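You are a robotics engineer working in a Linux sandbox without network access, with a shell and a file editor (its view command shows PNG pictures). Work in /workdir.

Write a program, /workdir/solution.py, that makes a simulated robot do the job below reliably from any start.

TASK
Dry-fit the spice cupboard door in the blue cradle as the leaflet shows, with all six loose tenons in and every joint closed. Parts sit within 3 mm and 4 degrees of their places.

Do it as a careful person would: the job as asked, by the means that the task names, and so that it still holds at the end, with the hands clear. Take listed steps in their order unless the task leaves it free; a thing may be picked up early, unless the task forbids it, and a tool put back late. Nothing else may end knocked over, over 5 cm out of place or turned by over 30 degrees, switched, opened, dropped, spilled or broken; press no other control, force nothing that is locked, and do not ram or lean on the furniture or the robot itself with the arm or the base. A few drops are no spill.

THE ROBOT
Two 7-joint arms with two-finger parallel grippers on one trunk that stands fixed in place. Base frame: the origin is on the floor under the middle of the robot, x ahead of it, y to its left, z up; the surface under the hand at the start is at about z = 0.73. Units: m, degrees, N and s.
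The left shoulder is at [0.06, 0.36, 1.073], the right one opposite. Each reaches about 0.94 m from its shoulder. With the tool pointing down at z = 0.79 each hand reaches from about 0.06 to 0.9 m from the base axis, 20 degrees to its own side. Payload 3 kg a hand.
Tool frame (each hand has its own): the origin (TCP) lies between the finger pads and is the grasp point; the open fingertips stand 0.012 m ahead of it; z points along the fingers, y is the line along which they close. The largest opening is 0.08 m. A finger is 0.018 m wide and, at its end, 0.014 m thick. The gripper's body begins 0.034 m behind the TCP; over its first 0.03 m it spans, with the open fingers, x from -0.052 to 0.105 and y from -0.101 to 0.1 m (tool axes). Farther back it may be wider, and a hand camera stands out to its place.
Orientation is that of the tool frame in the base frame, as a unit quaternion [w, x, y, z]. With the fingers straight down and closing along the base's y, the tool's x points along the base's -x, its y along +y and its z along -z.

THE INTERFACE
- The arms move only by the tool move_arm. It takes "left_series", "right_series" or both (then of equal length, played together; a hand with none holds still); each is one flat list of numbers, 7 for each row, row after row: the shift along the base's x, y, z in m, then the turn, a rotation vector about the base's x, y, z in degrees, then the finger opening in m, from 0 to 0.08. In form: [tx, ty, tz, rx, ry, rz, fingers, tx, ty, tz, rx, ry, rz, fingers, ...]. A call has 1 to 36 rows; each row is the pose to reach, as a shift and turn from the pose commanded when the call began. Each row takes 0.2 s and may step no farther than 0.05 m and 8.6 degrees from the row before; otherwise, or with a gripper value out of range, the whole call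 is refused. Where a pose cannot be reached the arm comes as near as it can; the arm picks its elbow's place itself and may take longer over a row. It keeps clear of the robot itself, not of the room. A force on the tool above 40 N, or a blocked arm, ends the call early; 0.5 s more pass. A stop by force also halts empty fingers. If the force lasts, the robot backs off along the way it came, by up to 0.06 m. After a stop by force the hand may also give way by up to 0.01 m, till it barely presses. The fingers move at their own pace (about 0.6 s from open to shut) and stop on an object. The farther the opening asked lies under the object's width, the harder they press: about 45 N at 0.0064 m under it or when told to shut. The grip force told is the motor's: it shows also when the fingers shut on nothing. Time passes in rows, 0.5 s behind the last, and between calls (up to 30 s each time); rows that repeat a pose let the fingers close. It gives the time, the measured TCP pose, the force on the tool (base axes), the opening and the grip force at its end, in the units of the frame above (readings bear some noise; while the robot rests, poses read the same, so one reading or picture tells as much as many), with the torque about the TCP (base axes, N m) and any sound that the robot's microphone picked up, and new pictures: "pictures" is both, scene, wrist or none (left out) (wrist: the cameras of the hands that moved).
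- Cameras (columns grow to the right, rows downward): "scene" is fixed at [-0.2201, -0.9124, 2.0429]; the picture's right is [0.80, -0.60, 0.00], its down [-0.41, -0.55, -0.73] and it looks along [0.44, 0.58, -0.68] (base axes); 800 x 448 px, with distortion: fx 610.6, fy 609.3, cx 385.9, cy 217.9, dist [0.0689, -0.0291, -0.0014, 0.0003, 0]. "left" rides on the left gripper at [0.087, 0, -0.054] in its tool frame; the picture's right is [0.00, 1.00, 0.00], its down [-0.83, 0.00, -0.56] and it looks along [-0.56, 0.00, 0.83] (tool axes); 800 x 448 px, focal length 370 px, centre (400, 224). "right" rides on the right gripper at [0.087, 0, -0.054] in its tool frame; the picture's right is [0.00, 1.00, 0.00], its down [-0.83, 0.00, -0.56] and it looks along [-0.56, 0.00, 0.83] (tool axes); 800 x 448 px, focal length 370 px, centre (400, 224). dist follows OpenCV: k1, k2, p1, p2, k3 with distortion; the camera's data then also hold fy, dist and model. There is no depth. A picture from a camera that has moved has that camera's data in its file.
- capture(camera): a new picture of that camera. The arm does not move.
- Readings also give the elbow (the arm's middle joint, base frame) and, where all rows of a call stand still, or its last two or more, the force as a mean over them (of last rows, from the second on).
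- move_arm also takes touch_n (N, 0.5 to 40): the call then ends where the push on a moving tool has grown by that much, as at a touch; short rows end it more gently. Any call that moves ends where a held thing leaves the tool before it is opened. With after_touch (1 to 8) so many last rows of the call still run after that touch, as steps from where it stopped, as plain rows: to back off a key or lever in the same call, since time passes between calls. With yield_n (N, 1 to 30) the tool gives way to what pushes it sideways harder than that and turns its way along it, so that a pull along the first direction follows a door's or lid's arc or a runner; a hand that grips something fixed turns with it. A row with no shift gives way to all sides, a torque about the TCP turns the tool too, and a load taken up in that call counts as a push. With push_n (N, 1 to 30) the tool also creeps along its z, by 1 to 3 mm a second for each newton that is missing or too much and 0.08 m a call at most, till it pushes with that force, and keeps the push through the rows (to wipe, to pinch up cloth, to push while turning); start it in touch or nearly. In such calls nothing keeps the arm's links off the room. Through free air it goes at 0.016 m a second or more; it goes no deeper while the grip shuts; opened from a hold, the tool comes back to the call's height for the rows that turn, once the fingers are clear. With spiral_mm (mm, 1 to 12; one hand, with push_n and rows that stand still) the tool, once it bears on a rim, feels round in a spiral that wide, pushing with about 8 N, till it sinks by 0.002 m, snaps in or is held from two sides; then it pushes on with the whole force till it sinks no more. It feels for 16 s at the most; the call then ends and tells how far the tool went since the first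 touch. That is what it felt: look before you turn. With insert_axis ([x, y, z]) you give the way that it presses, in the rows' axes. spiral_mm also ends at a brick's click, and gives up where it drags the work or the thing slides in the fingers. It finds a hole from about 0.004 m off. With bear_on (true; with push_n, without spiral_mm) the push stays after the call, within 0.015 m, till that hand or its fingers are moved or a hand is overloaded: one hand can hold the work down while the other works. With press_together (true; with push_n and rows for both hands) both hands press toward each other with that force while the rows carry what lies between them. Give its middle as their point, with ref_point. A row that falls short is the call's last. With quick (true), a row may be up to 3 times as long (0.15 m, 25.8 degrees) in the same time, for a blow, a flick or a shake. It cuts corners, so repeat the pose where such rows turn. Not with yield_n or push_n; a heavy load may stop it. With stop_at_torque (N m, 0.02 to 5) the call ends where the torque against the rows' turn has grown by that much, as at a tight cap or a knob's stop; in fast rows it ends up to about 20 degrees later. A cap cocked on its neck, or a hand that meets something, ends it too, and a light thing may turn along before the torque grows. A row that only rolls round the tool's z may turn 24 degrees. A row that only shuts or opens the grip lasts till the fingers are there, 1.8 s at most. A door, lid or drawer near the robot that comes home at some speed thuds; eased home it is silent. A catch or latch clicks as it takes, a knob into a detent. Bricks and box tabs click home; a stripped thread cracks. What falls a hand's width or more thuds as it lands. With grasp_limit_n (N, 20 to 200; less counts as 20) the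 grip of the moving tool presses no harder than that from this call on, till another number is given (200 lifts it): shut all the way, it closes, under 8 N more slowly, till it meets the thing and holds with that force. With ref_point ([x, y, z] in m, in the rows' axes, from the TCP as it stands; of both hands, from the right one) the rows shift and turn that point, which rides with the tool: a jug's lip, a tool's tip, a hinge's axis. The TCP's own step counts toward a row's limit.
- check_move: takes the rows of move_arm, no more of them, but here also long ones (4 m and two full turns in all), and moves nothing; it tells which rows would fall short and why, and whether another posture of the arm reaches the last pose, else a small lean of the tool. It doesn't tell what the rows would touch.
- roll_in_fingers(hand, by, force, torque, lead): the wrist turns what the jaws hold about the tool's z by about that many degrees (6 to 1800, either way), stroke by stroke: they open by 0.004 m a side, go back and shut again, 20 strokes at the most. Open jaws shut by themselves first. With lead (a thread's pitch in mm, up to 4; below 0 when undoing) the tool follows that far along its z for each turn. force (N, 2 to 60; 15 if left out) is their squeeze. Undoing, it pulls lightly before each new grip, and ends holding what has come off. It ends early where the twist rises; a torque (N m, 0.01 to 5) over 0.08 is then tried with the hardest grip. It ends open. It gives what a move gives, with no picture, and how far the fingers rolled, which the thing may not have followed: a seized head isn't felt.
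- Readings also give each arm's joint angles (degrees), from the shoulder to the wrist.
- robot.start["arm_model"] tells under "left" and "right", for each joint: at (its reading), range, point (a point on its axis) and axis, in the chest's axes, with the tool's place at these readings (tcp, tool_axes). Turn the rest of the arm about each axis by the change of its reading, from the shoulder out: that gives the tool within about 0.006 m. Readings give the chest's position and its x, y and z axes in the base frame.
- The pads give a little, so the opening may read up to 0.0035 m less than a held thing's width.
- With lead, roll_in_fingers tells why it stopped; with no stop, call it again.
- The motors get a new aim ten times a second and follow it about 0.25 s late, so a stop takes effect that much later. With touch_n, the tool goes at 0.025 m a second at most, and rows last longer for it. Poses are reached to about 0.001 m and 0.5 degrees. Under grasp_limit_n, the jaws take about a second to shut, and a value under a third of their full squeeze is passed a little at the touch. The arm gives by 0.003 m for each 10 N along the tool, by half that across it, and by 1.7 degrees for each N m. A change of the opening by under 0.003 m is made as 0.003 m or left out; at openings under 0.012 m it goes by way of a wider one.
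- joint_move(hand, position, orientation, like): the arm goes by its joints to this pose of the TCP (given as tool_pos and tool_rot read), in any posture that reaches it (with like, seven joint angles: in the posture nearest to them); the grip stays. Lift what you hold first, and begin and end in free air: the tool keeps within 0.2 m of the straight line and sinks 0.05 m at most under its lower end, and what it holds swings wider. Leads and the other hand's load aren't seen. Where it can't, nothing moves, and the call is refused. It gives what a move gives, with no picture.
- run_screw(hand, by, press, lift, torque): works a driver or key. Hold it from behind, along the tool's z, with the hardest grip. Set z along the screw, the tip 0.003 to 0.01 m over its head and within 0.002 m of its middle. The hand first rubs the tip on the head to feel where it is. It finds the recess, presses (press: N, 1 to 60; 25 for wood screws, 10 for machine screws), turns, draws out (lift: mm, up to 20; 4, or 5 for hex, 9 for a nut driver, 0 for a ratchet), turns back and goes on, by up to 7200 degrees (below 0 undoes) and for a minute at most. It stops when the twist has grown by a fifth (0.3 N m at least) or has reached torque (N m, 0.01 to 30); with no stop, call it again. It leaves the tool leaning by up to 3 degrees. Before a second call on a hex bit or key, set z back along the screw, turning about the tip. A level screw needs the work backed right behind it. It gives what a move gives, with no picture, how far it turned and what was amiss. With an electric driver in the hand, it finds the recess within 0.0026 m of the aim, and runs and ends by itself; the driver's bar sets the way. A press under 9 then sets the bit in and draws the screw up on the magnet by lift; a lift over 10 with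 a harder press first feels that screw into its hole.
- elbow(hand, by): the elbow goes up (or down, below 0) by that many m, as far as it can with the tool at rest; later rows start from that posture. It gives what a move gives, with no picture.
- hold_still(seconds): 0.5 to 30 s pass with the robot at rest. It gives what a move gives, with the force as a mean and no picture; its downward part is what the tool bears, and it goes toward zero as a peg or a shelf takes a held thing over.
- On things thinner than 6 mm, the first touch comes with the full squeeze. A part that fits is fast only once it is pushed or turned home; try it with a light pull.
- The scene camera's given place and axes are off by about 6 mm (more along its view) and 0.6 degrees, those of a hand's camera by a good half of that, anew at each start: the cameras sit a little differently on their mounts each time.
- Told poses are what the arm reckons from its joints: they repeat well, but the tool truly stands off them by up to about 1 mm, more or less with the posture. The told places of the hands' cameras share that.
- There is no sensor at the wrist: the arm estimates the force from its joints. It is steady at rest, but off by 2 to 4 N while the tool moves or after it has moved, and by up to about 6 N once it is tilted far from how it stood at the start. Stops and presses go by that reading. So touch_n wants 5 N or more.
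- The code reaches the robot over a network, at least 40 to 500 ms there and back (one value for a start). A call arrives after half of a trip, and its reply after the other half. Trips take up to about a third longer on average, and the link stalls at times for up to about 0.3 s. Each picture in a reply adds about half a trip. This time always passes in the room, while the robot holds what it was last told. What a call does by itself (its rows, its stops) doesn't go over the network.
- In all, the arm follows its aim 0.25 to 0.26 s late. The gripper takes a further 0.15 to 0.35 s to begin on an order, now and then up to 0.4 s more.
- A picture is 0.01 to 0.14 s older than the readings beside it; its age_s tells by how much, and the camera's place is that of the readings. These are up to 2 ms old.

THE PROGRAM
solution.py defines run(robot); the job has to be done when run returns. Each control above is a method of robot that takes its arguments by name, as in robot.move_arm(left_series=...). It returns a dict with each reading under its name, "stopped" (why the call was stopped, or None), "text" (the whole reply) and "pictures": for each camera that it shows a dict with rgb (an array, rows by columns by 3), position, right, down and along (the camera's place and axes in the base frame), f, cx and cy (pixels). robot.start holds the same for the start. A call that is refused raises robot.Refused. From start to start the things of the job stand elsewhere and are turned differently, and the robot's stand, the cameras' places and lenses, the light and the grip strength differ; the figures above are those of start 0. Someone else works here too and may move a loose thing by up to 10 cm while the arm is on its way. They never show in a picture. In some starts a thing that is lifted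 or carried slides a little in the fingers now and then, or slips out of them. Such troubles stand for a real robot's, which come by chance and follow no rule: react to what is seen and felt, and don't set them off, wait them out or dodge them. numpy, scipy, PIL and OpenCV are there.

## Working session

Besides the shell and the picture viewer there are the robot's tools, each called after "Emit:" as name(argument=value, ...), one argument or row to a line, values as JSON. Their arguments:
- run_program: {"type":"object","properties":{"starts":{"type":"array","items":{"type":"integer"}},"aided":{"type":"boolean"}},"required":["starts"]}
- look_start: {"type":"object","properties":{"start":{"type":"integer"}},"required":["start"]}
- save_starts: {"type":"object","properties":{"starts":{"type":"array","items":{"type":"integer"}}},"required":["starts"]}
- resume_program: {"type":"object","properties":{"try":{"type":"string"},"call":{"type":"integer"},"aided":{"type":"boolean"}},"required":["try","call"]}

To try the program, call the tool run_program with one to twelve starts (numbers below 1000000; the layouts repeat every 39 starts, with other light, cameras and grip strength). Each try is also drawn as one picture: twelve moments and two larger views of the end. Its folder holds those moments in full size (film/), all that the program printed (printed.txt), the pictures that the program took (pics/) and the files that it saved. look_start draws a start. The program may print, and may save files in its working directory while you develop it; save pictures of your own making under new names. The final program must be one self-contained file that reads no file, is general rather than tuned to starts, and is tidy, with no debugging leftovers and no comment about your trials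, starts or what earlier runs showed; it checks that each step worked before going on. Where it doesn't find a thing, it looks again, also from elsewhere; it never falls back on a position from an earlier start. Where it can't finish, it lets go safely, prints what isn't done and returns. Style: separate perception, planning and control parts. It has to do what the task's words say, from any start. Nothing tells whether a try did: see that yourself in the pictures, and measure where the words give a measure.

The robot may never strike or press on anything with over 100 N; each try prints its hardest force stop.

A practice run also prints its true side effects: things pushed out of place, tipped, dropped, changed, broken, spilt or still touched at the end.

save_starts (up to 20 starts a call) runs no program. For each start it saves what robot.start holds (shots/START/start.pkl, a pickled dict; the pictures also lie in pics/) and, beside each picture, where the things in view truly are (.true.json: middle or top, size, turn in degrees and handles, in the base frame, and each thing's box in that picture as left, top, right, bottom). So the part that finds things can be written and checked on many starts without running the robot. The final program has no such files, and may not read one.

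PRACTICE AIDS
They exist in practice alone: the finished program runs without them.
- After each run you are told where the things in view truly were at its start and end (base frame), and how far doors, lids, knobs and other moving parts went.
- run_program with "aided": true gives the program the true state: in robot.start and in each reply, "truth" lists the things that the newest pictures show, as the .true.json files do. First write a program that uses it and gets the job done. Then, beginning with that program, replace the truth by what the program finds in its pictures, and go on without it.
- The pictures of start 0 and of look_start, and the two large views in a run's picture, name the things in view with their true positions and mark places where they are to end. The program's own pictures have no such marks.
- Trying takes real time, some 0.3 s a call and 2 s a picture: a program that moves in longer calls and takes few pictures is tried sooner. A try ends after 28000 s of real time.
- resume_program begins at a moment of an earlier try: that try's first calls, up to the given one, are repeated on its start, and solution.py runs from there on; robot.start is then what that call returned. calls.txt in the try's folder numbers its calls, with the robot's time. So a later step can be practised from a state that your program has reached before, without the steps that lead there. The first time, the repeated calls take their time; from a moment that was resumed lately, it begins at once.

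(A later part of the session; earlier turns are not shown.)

View /workdir/v/a.png

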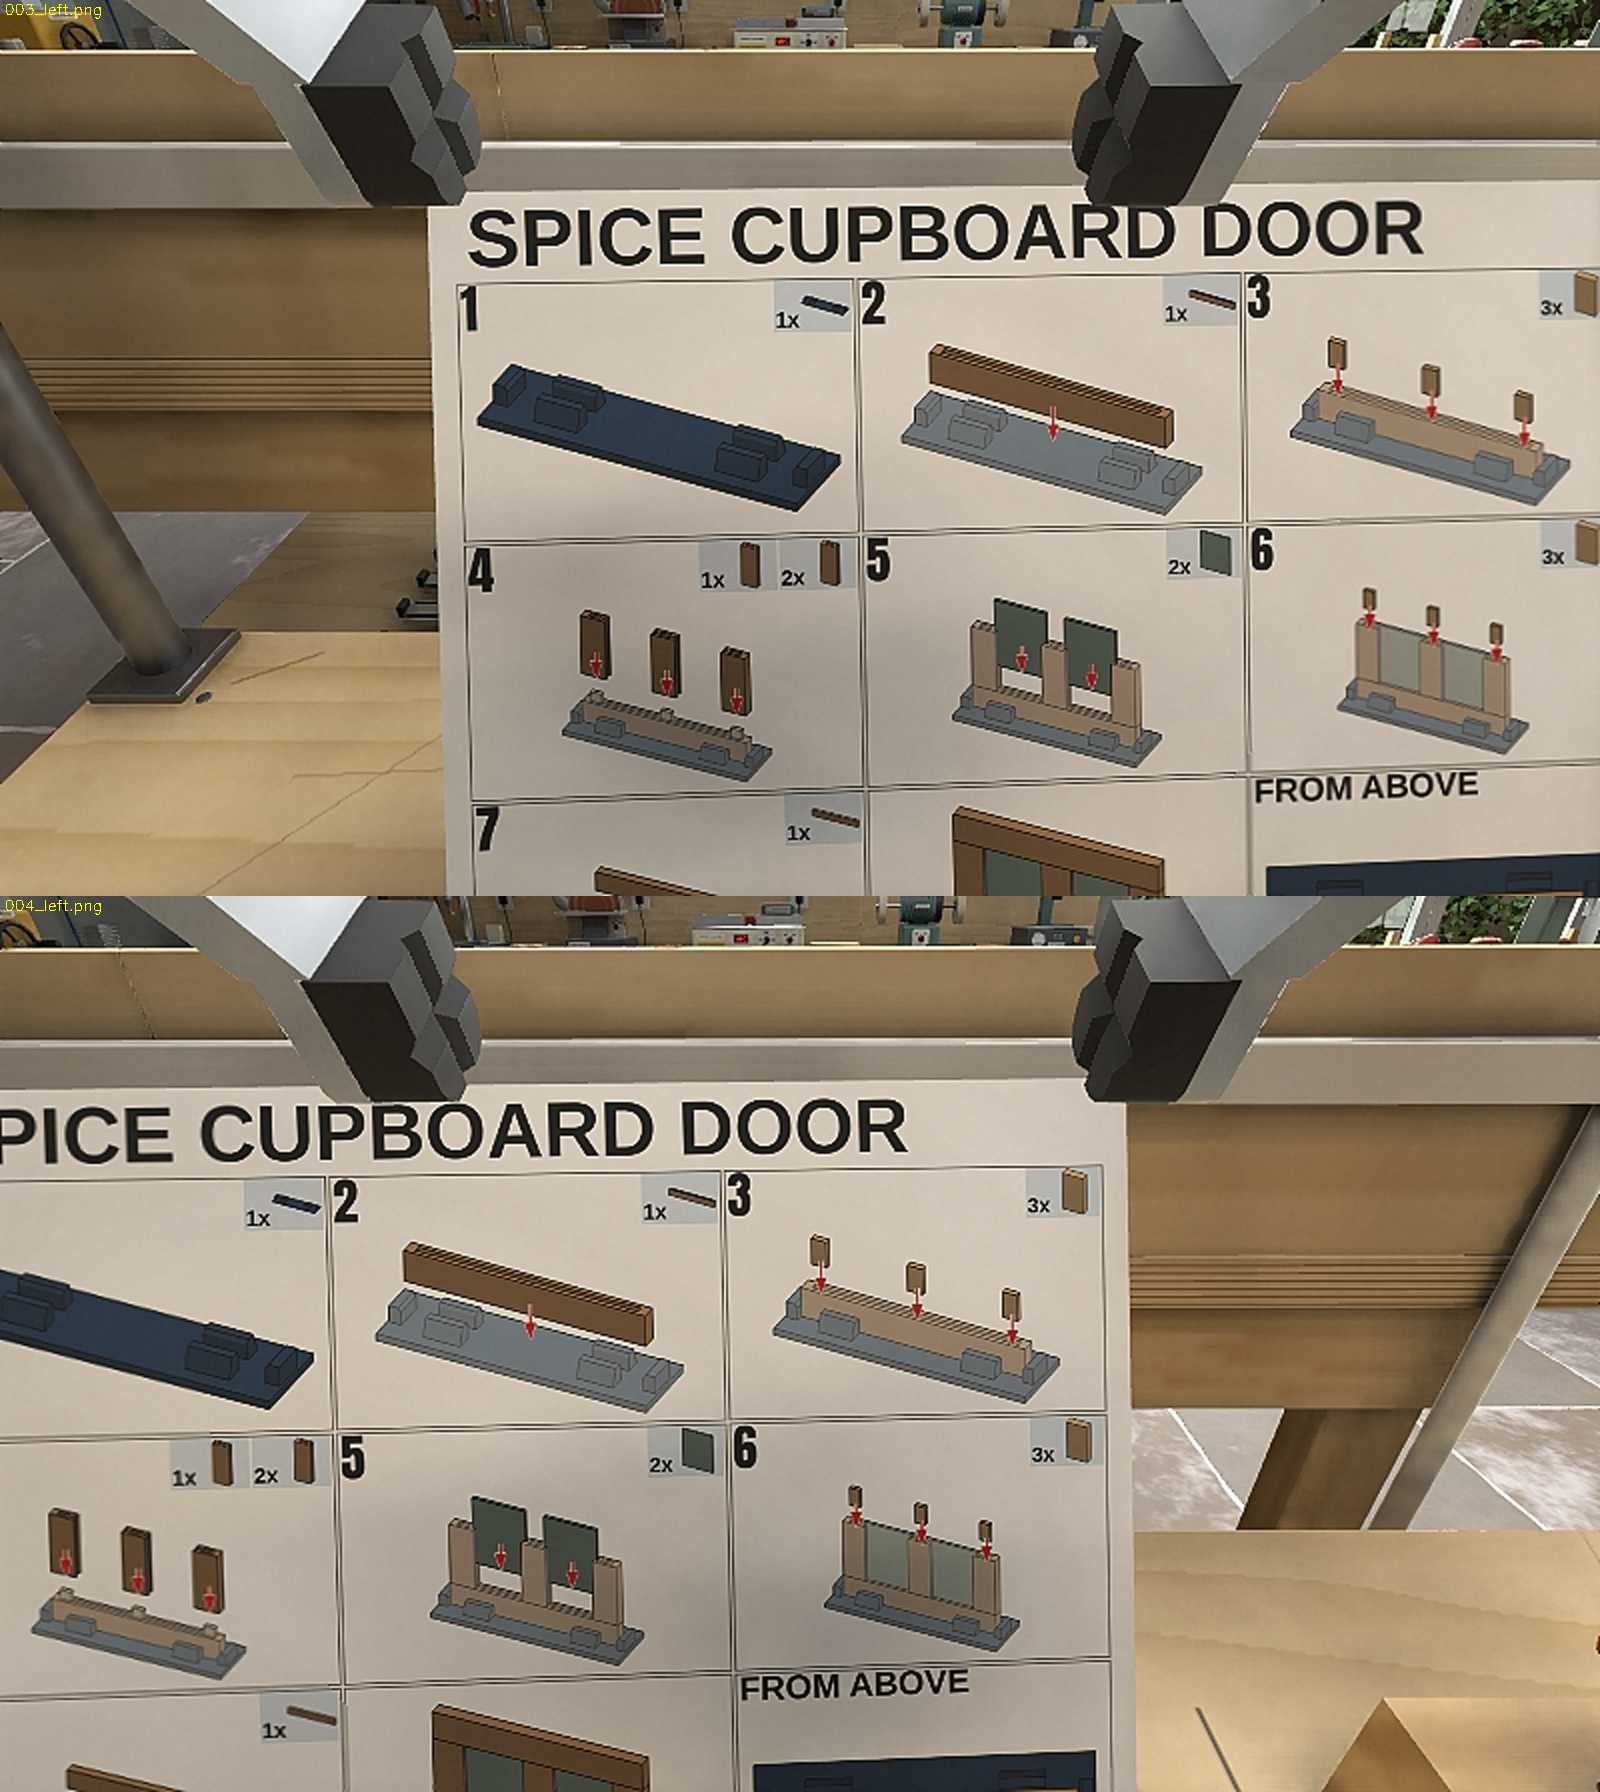

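View /workdir/v/b.png

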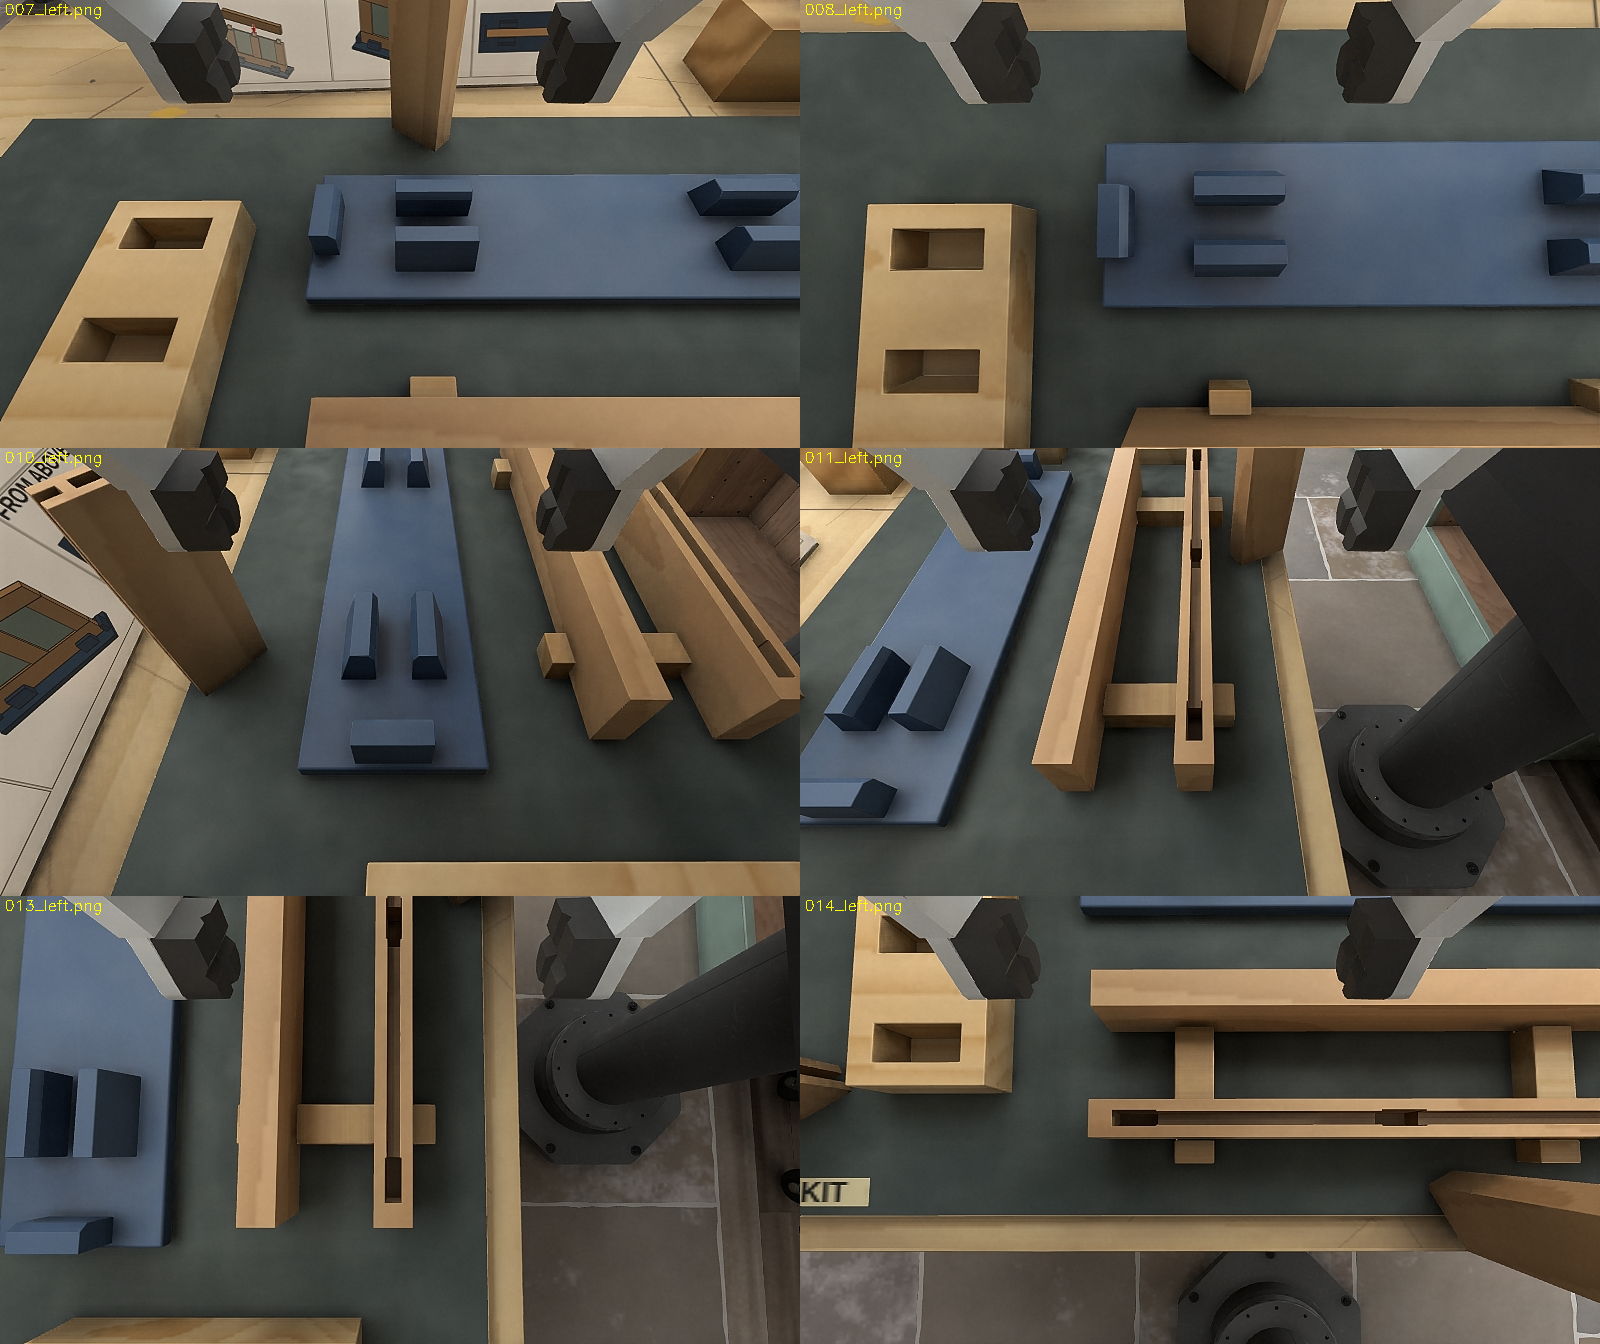

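View /workdir/v/c.png

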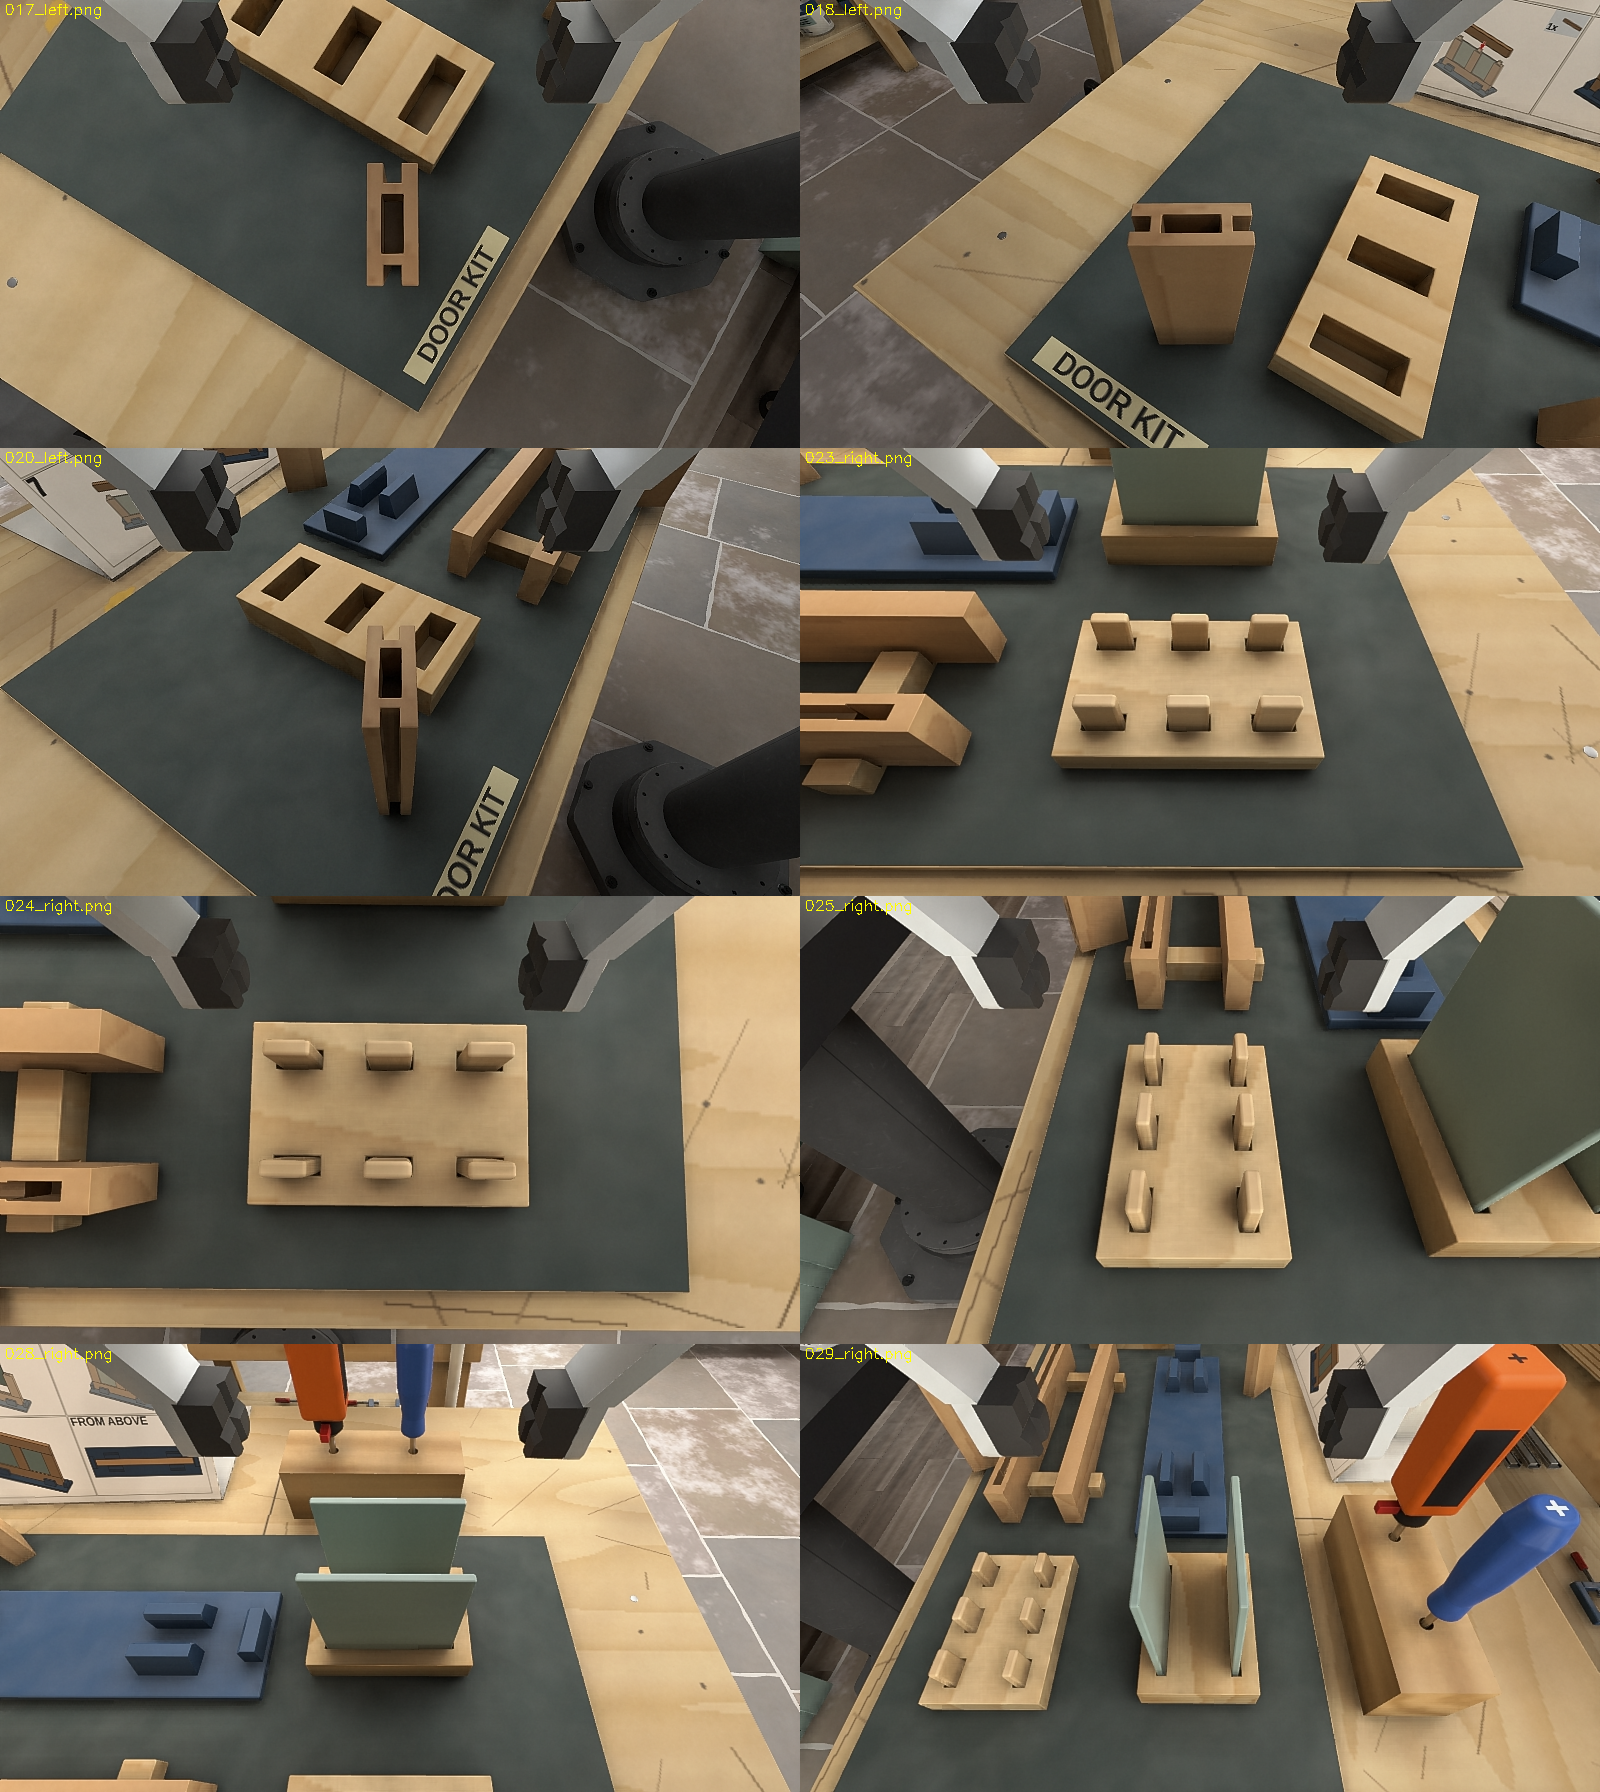

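```bash
cd /workdir; python3 -c "
import cv2,numpy as np
P='runs/004_start0/pics/'
def c(f,x,y,w=160,h=150,s=5):
    i=cv2.rotate(cv2.imread(P+f),cv2.ROTATE_180)[y:y+h,x:x+w]
    return cv2.resize(i,None,fx=s,fy=s,interpolation=cv2.INTER_CUBIC)
a=np.hstack([c('017_left.png',310,150),c('014_left.png',280,150)])
b=np.hstack([c('023_right.png',270,150),c('010_left.png',310,130)])
cv2.imwrite('v/a.png',np.vstack([a,b]))
"
```

```text
(no output)
```

View /workdir/v/a.png

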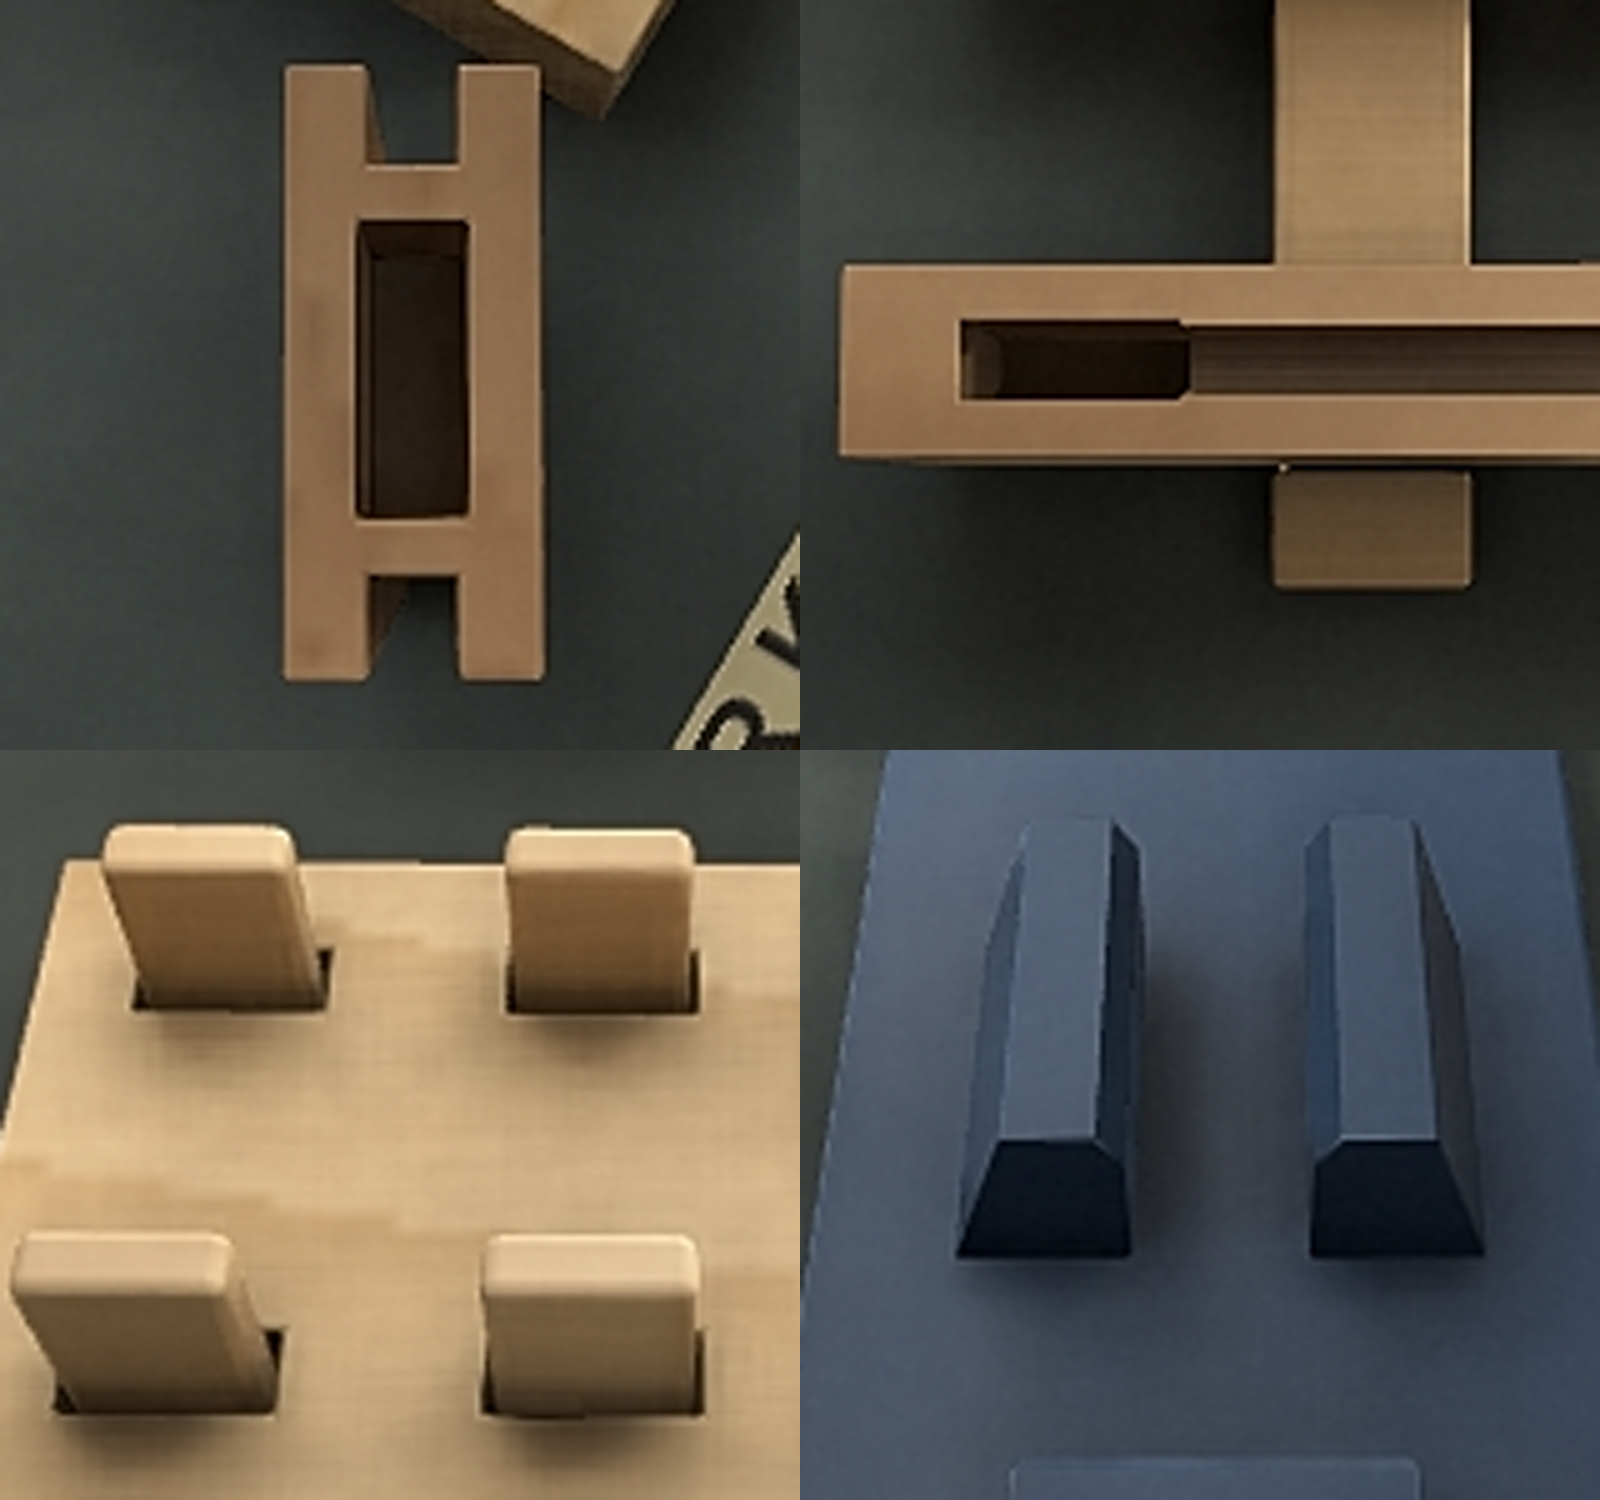

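View /workdir/runs/004_start0/film.png

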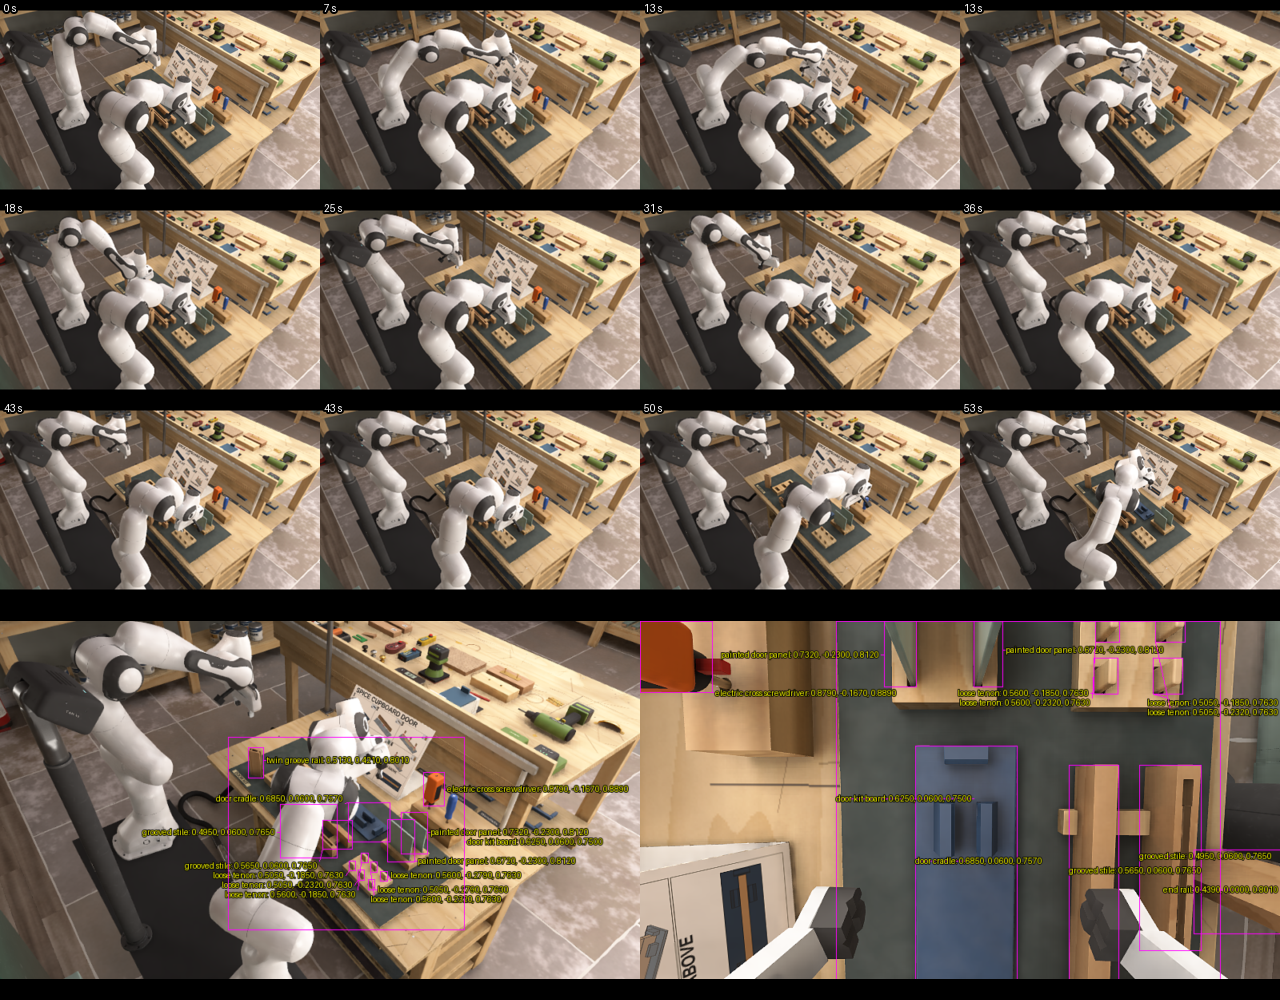

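```bash
cd /workdir; python3 -c "
import pickle
o=pickle.load(open('runs/004_start0/explore.pkl','rb'))
r=o[7]
for k,v in r.items():
    if k=='pictures':
        for c,p in v.items(): print(c,{kk:(vv if kk!='rgb' else vv.shape) for kk,vv in p.items()})
    elif k!='text': print(k,repr(v))
"; cat runs/004_start0/pics/013_left.json; grep -h '"f"' shots/*/pics/000_left.json | sed 's/.*"f"/f/' | head; for s in 0 1 2 3 4 5 6 7 8; do python3 -c "
import json;a=json.load(open('shots/$s/pics/000_left.json'));b=json.load(open('shots/$s/pics/000_right.json'));print({k:a[k] for k in a if k not in ('position','right','down','along')},b['f'],b['cx'])"; done
```

```text
stopped None
clock 19.4
left_tool_pos [0.4953, 0.1361, 0.8964]
left_tool_rot [-0.184, 0.683, 0.683, 0.181]
left_contact_force [-0.2, 1.1, -1.8]
left_torque [0.09, -0.08, 0.03]
left_finger_gap 0.0801
left_finger_force 0.0
left_joint angles [5.5, 17.2, 30.1, 125.4, -36.2, 64.4, -30.9]
left_elbow [0.2171, 0.303, 1.3541]
right_tool_pos [0.4659, -0.2418, 0.9982]
right_tool_rot [0.0, 0.0, 1.0, 0.0]
right_contact_force [0.7, 1.5, -0.6]
right_torque [-0.04, 0.03, 0.09]
right_finger_gap 0.0801
right_finger_force 0.1
right_joint angles [8.8, -15.9, 7.5, 147.6, 2.7, 48.3, 14.1]
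right_elbow [0.0499, -0.3511, 1.3989]
left joints allow a turn about the tool's z of [190.0, -150.0]
chest position [-0.0002, 0.0, 1.0729]
chest axes [[1.0, -0.0001, 0.0], [0.0001, 1.0, 0.0], [0.0, 0.0, 1.0]]
truth [{'name': 'grooved stile', 'centre': [0.495, 0.06, 0.765], 'size': [0.33, 0.02, 0.045], 'yaw': -90.0, 'tilt': 0, 'foot_top_z': [0.743, 0.788]}, {'name': 'grooved stile', 'centre': [0.565, 0.06, 0.765], 'size': [0.33, 0.02, 0.045], 'yaw': -90.0, 'tilt': 180, 'foot_top_z': [0.743, 0.788]}, {'name': 'end rail', 'centre': [0.439, 0.0, 0.801], 'size': [0.048, 0.02, 0.125], 'yaw': -150.0, 'tilt': 0, 'foot_top_z': [0.739, 0.864]}, {'name': 'twin groove rail', 'centre': [0.513, 0.421, 0.801], 'size': [0.048, 0.02, 0.125], 'yaw': -59.0, 'tilt': 0, 'foot_top_z': [0.739, 0.864]}, {'name': 'end rail', 'centre': [0.793, 0.17, 0.801], 'size': [0.048, 0.02, 0.125], 'yaw': 50.0, 'tilt': 0, 'foot_top_z': [0.739, 0.864]}, {'name': 'painted door panel', 'centre': [0.672, -0.23, 0.812], 'size': [0.104, 0.006, 0.138], 'yaw': -90.0, 'tilt': 2, 'foot_top_z': [0.743, 0.881]}, {'name': 'painted door panel', 'centre': [0.732, -0.23, 0.812], 'size': [0.104, 0.006, 0.138], 'yaw': -90.0, 'tilt': 2, 'foot_top_z': [0.743, 0.881]}, {'name': 'loose tenon', 'centre': [0.505, -0.185, 0.763], 'size': [0.022, 0.008, 0.04], 'yaw': -90.0, 'tilt': 0, 'foot_top_z': [0.743, 0.783]}, {'name': 'loose tenon', 'centre': [0.505, -0.232, 0.763], 'size': [0.022, 0.008, 0.04], 'yaw': -90.0, 'tilt': 0, 'foot_top_z': [0.743, 0.783]}, {'name': 'loose tenon', 'centre': [0.505, -0.279, 0.763], 'size': [0.022, 0.008, 0.04], 'yaw': -90.0, 'tilt': 0, 'foot_top_z': [0.743, 0.783]}, {'name': 'loose tenon', 'centre': [0.56, -0.185, 0.763], 'size': [0.022, 0.008, 0.04], 'yaw': -90.0, 'tilt': 0, 'foot_top_z': [0.743, 0.783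]}, {'name': 'loose tenon', 'centre': [0.56, -0.232, 0.763], 'size': [0.022, 0.008, 0.04], 'yaw': -90.0, 'tilt': 0, 'foot_top_z': [0.743, 0.783]}, {'name': 'loose tenon', 'centre': [0.56, -0.279, 0.763], 'size': [0.022, 0.008, 0.04], 'yaw': -90.0, 'tilt': 0, 'foot_top_z': [0.743, 0.783]}, {'name': 'door kit board', 'centre': [0.625, 0.06, 0.75], 'size': [0.92, 0.38, 0.041], 'yaw': -90.0, 'tilt': 0, 'foot_top_z': [0.73, 0.771]}, {'name': 'door cradle', 'centre': [0.685, 0.06, 0.757], 'size': [0.37, 0.1, 0.036], 'yaw': -90.0, 'tilt': 0, 'foot_top_z': [0.739, 0.775]}, {'name': 'electric cross screwdriver', 'centre': [0.879, -0.167, 0.889], 'size': [0.042, 0.042, 0.134], 'yaw': -90.0, 'tilt': 0, 'foot_top_z': [0.822, 0.956]}]
left {'position': array([0.4949, 0.1842, 0.985 ]), 'right': array([ 1.    ,  0.0019, -0.0025]), 'down': array([ 0.0021, -0.9971,  0.0751]), 'along': array([-0.0024, -0.0751, -0.9971]), 'f': 369.9, 'cx': 400.0, 'cy': 224.0, 'age_s': 0.027, 'rgb': (448, 800, 3)}
{"position": [0.4949, 0.1842, 0.985], "right": [1.0, 0.0019, -0.0025], "down": [0.0021, -0.9971, 0.0751], "along": [-0.0024, -0.0751, -0.9971], "f": 369.9, "cx": 400.0, "cy": 224.0, "age_s": 0.027}f: 369.9, "cx": 400.0, "cy": 224.0, "age_s": 0.04}
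f: 369.9, "cx": 400.0, "cy": 224.0, "age_s": 0.052}
f: 369.9, "cx": 400.0, "cy": 224.0, "age_s": 0.073}
f: 369.9, "cx": 400.0, "cy": 224.0, "age_s": 0.097}
f: 369.9, "cx": 400.0, "cy": 224.0, "age_s": 0.11}
f: 369.9, "cx": 400.0, "cy": 224.0, "age_s": 0.031}
f: 369.9, "cx": 400.0, "cy": 224.0, "age_s": 0.031}
f: 369.9, "cx": 400.0, "cy": 224.0, "age_s": 0.031}
f: 369.9, "cx": 400.0, "cy": 224.0, "age_s": 0.095}
f: 369.9, "cx": 400.0, "cy": 224.0, "age_s": 0.031}
{'f': 369.9, 'cx': 400.0, 'cy': 224.0, 'age_s': 0.04} 369.9 400.0
{'f': 369.9, 'cx': 400.0, 'cy': 224.0, 'age_s': 0.052} 369.9 400.0
{'f': 369.9, 'cx': 400.0, 'cy': 224.0, 'age_s': 0.021} 369.9 400.0
{'f': 369.9, 'cx': 400.0, 'cy': 224.0, 'age_s': 0.038} 369.9 400.0
{'f': 369.9, 'cx': 400.0, 'cy': 224.0, 'age_s': 0.092} 369.9 400.0
{'f': 369.9, 'cx': 400.0, 'cy': 224.0, 'age_s': 0.097} 369.9 400.0
{'f': 369.9, 'cx': 400.0, 'cy': 224.0, 'age_s': 0.106} 369.9 400.0
{'f': 369.9, 'cx': 400.0, 'cy': 224.0, 'age_s': 0.048} 369.9 400.0
{'f': 369.9, 'cx': 400.0, 'cy': 224.0, 'age_s': 0.033} 369.9 400.0
```

```bash
cd /workdir; mkdir -p dev; cat > dev/xlib.py <<'EOF'
import numpy as np, pickle, os, sys, time
from scipy.spatial.transform import Rotation as Rot
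def q2R(q): return Rot.from_quat([q[1],q[2],q[3],q[0]]).as_matrix()
DOWN=np.diag([-1.,1,-1])
def ori(yaw=0,pitch=0,roll=0):
    return Rot.from_euler('z',yaw,degrees=True).as_matrix()@Rot.from_euler('y',pitch,degrees=True).as_matrix()@Rot.from_euler('x',roll,degrees=True).as_matrix()@DOWN
class Arm:
    def __init__(s,robot,h):
        s.r=robot;s.h=h;s.last=robot.start;s.g=0.08
        s.sync()
    def sync(s):
        s.p=np.array(s.last[s.h+'_tool_pos']);s.R=q2R(s.last[s.h+'_tool_rot'])
    def rows(s,p,R,step=0.04,hold=1):
        d=np.array(p)-s.p; rv=Rot.from_matrix(R@s.R.T).as_rotvec(degrees=True)
        n=int(max(1,np.ceil(np.linalg.norm(d)/step),np.ceil(np.linalg.norm(rv)/8)))
        rows=[]
        for k in list(range(1,n+1))+[n]*hold:
            rows+=list(d*k/n)+list(rv*k/n)+[s.g]
        return [float(x) for x in rows]
    def go(s,p=None,R=None,pic=None,g=None,step=0.04,hold=1,**kw):
        if g is not None: s.g=g
        p=s.p.copy() if p is None else np.array(p,float)
        R=s.R if R is None else R
        kw[s.h+'_series']=s.rows(p,R,step,hold)
        if pic: kw['pictures']=pic
        t=time.time()
        s.last=l=s.r.move_arm(**kw)
        s.p=p;s.R=R
        e=np.array(l[s.h+'_tool_pos'])-p
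        print(s.h,np.round(p,4),'err',np.round(e*1000,2),np.round(Rot.from_matrix(q2R(l[s.h+'_tool_rot'])@R.T).as_rotvec(degrees=True),2),'F',l[s.h+'_contact_force'],l[s.h+'_torque'],'gap',l[s.h+'_finger_gap'],l[s.h+'_finger_force'],l['stopped'],l['clock'],l[s.h+'_joint angles'],round(time.time()-t,1))
        if l['stopped']: print(l['text']); s.sync()
        return l
EOF
cat > solution.py <<'EOF'
import sys; sys.path.insert(0,'/workdir/dev')
from xlib import *
def run(robot):
    L=Arm(robot,'left');R=Arm(robot,'right'); out=[]
    L.go([0.5,0.25,1.15],ori(0)); R.go([0.5,-0.25,1.15],ori(0))
    R.go(None,ori(90))
    c=robot.check_move(right_series=R.rows([0.5,-0.15,1.15],ori(90,-55.7),hold=0)); print(c)
    c=robot.check_move(right_series=[0.3,0.5,-0.2,0,0,0,0.08]); print(c)
    R.go([0.5,-0.15,1.22],ori(90,-55.7))
    print('cam',R.p+R.R@[0.087,0,-0.054])
    L.go([0.5,0.08,1.14],ori(0))
    out.append(robot.capture(camera='right'))
    L.go(None,ori(-90))
    out.append(robot.capture(camera='right'))
    out.append(L.go(None,None,g=0.02,hold=5,pic='wrist'))
    out.append(robot.capture(camera='right'))
    L.go([0.5,0.03,1.17],None)
    out.append(robot.capture(camera='right'))
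    out.append(L.go(None,None,g=0.0,hold=5,pic='wrist'))
    out.append(robot.capture(camera='right'))
    L.go([0.5,0.2,1.10],None,g=0.08)
    out.append(robot.capture(camera='right'))
    L.go(None,ori(0))
    out.append(robot.capture(camera='right'))
    L.go([0.5,0.2,1.15],ori(-90))
    R.go([0.5,-0.1,1.15],ori(90,-90))
    L.go([0.5,0.1,1.15],ori(-90,-90))
    out.append(L.go([0.5,0.02,1.15],None,pic='both',g=0.04))
    out.append(R.go([0.5,-0.02,1.15],None,pic='both',g=0.01))
    out.append(robot.capture(camera='left'))
    pickle.dump(out,open('explore.pkl','wb'))
EOF
```

```text
(no output)
```

Emit:
run_program(
  starts=[0],
  aided=true,
)

```text
start 0: the program ran to its end; ended at 37 s after 26 calls; force stops 0; side effects: none; picture: runs/005_start0/film.png
truly, at the start (base frame, m): grooved stile middle [0.495, 0.06, 0.765], turned -90.0 degrees; grooved stile middle [0.565, 0.06, 0.765], turned -90.0 degrees; end rail middle [0.439, 0.0, 0.801], turned -150.0 degrees; twin groove rail middle [0.513, 0.421, 0.801], turned -59.0 degrees; end rail middle [0.793, 0.17, 0.801], turned 50.0 degrees; painted door panel middle [0.672, -0.23, 0.812], turned -90.0 degrees; painted door panel middle [0.732, -0.23, 0.812], turned -90.0 degrees; loose tenon middle [0.505, -0.185, 0.763], turned -90.0 degrees; loose tenon middle [0.505, -0.232, 0.763], turned -90.0 degrees; loose tenon middle [0.505, -0.279, 0.763], turned -90.0 degrees; loose tenon middle [0.56, -0.185, 0.763], turned -90.0 degrees; loose tenon middle [0.56, -0.232, 0.763], turned -90.0 degrees; loose tenon middle [0.56, -0.279, 0.763], turned -90.0 degrees; door cradle middle [0.685, 0.06, 0.757], turned -90.0 degrees; door kit board middle [0.625, 0.06, 0.75], turned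 -90.0 degrees; door leaflet middle [0.959, 0.19, 0.863], turned -88.0 degrees
truly, at the end (base frame, m): grooved stile middle [0.495, 0.06, 0.765], turned -90.0 degrees; grooved stile middle [0.565, 0.06, 0.765], turned -90.0 degrees; twin groove rail middle [0.513, 0.421, 0.801], turned -59.0 degrees; painted door panel middle [0.672, -0.23, 0.812], turned -90.0 degrees; painted door panel middle [0.732, -0.23, 0.812], turned -90.0 degrees; loose tenon middle [0.505, -0.185, 0.763], turned -90.0 degrees; loose tenon middle [0.505, -0.232, 0.763], turned -90.0 degrees; loose tenon middle [0.505, -0.279, 0.763], turned -90.0 degrees; loose tenon middle [0.56, -0.185, 0.763], turned -90.0 degrees; loose tenon middle [0.56, -0.232, 0.763], turned -90.0 degrees; loose tenon middle [0.56, -0.279, 0.763], turned -90.0 degrees; door kit board middle [0.625, 0.06, 0.75], turned -90.0 degrees; door cradle middle [0.685, 0.06, 0.757], turned -90.0 degrees
, 'foot_top_z': [0.743, 0.783]}, {'name': 'loose tenon', 'centre': [0.56, -0.279, 0.763], 'size': [0.022, 0.008, 0.04], 'yaw': -90.0, 'tilt': 0, 'foot_top_z': [0.743, 0.783]}], 'pictures': {}}
right [ 0.5  -0.15  1.22] err [-0.1 -0.8  0.3] [-0.07  0.11 -0.21] F [0.5, -0.5, 3.3] [0.03, -0.01, 0.17] gap 0.0801 0.0 None 8.9 [30.4, -22.0, -18.9, 130.0, 52.4, 67.2, -97.9] 1.2
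cam [ 0.5        -0.24363607  1.17855986]
left [0.5  0.08 1.14] err [ 0.  -0.2  0.6] [0. 0. 0.] F [-0.4, 0.5, -0.7] [-0.03, -0.04, -0.14] gap 0.0801 0.2 None 10.9 [13.5, -7.3, 18.1, 116.2, 2.3, 70.7, 30.7] 1.1
left [0.5  0.08 1.14] err [0.2 0.2 0.1] [ 0.08  0.08 -0.16] F [1.4, 0.2, -0.5] [-0.05, 0.1, -0.11] gap 0.0801 0.2 None 14.2 [18.2, -7.0, 13.6, 116.1, 1.7, 70.9, -59.0] 1.7
left [0.5  0.08 1.14] err [0.2 0.2 0.1] [ 0.08  0.08 -0.16] F [1.4, 0.0, -0.4] [-0.03, 0.1, -0.11] gap 0.0203 0.1 None 16.8 [18.2, -7.0, 13.6, 116.1, 1.7, 70.9, -58.9] 1.9
left [0.5  0.03 1.17] err [-0.1 -0.7  0.2] [ 0.08  0.08 -0.16] F [0.2, 2.0, -1.6] [-0.18, 0.15, -0.06] gap 0.0203 0.1 None 18.2 [20.3, -2.3, 16.3, 106.4, 0.6, 75.9, -53.6] 0.8
left [0.5  0.03 1.17] err [ 0.  -0.4  0.2] [ 0.08  0.08 -0.16] F [0.2, 2.1, -1.8] [-0.18, 0.13, -0.05] gap 0.0 32.9 None 20.5 [20.3, -2.3, 16.3, 106.5, 0.6, 75.9, -53.6] 1.8
left [0.5 0.2 1.1] err [ 0.2  0.2 -0.2] [-0.08 -0.24 -0.16] F [3.0, 0.5, -1.4] [-0.12, 0.29, 0.0] gap 0.0801 0.1 None 22.5 [13.4, -15.0, 6.1, 130.7, 1.8, 64.1, -71.7] 1.1
left [0.5 0.2 1.1] err [-0.2 -0.2 -0.2] [ 0.23 -0.23  0.11] F [1.1, 0.8, -1.3] [-0.05, 0.1, -0.04] gap 0.0801 0.1 None 25.8 [3.7, -15.5, 15.2, 130.7, 4.2, 64.3, 16.6] 1.9
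left [0.5  0.2  1.15] err [-0.6 -0.3  0.4] [ 0.   -0.16 -0.16] F [1.7, 1.6, -1.4] [-0.12, 0.16, -0.08] gap 0.0801 0.1 None 29.2 [14.5, -16.7, 5.0, 124.9, 1.5, 71.5, -71.2] 2.0
right [ 0.5  -0.1   1.15] err [-0.2 -0.2  0.1] [-0.06 -0.17 -0.06] F [1.5, -3.7, 4.4] [-0.41, -0.18, 0.28] gap 0.0801 0.0 None 31.0 [37.9, -10.1, -28.5, 139.7, 92.8, 79.4, -131.8] 1.2
left [0.5  0.1  1.15] err [-0.1 -0.3 -0.1] [-0. -0. -0.] F [0.2, -0.3, 5.2] [0.35, 0.29, -0.45] gap 0.0801 0.1 None 34.2 [28.1, -9.2, -19.2, 139.7, 93.8, 81.2, -131.5] 2.3
left [0.5  0.02 1.15] err [ 0.  -0.1  0.6] [-0. -0. -0.] F [-0.1, -0.1, 4.2] [0.16, 0.33, -0.5] gap 0.04 0.0 None 35.4 [32.9, -5.6, -13.0, 135.8, 102.3, 74.3, -132.3] 2.0
right [ 0.5  -0.02  1.15] err [-0.6 -0.2  0. ] [ 0. -0.  0.] F [1.9, -2.3, 4.2] [-0.3, -0.11, 0.34] gap 0.0099 0.0 None 36.6 [42.5, -6.0, -22.4, 135.9, 101.7, 73.4, -132.4] 1.9
```

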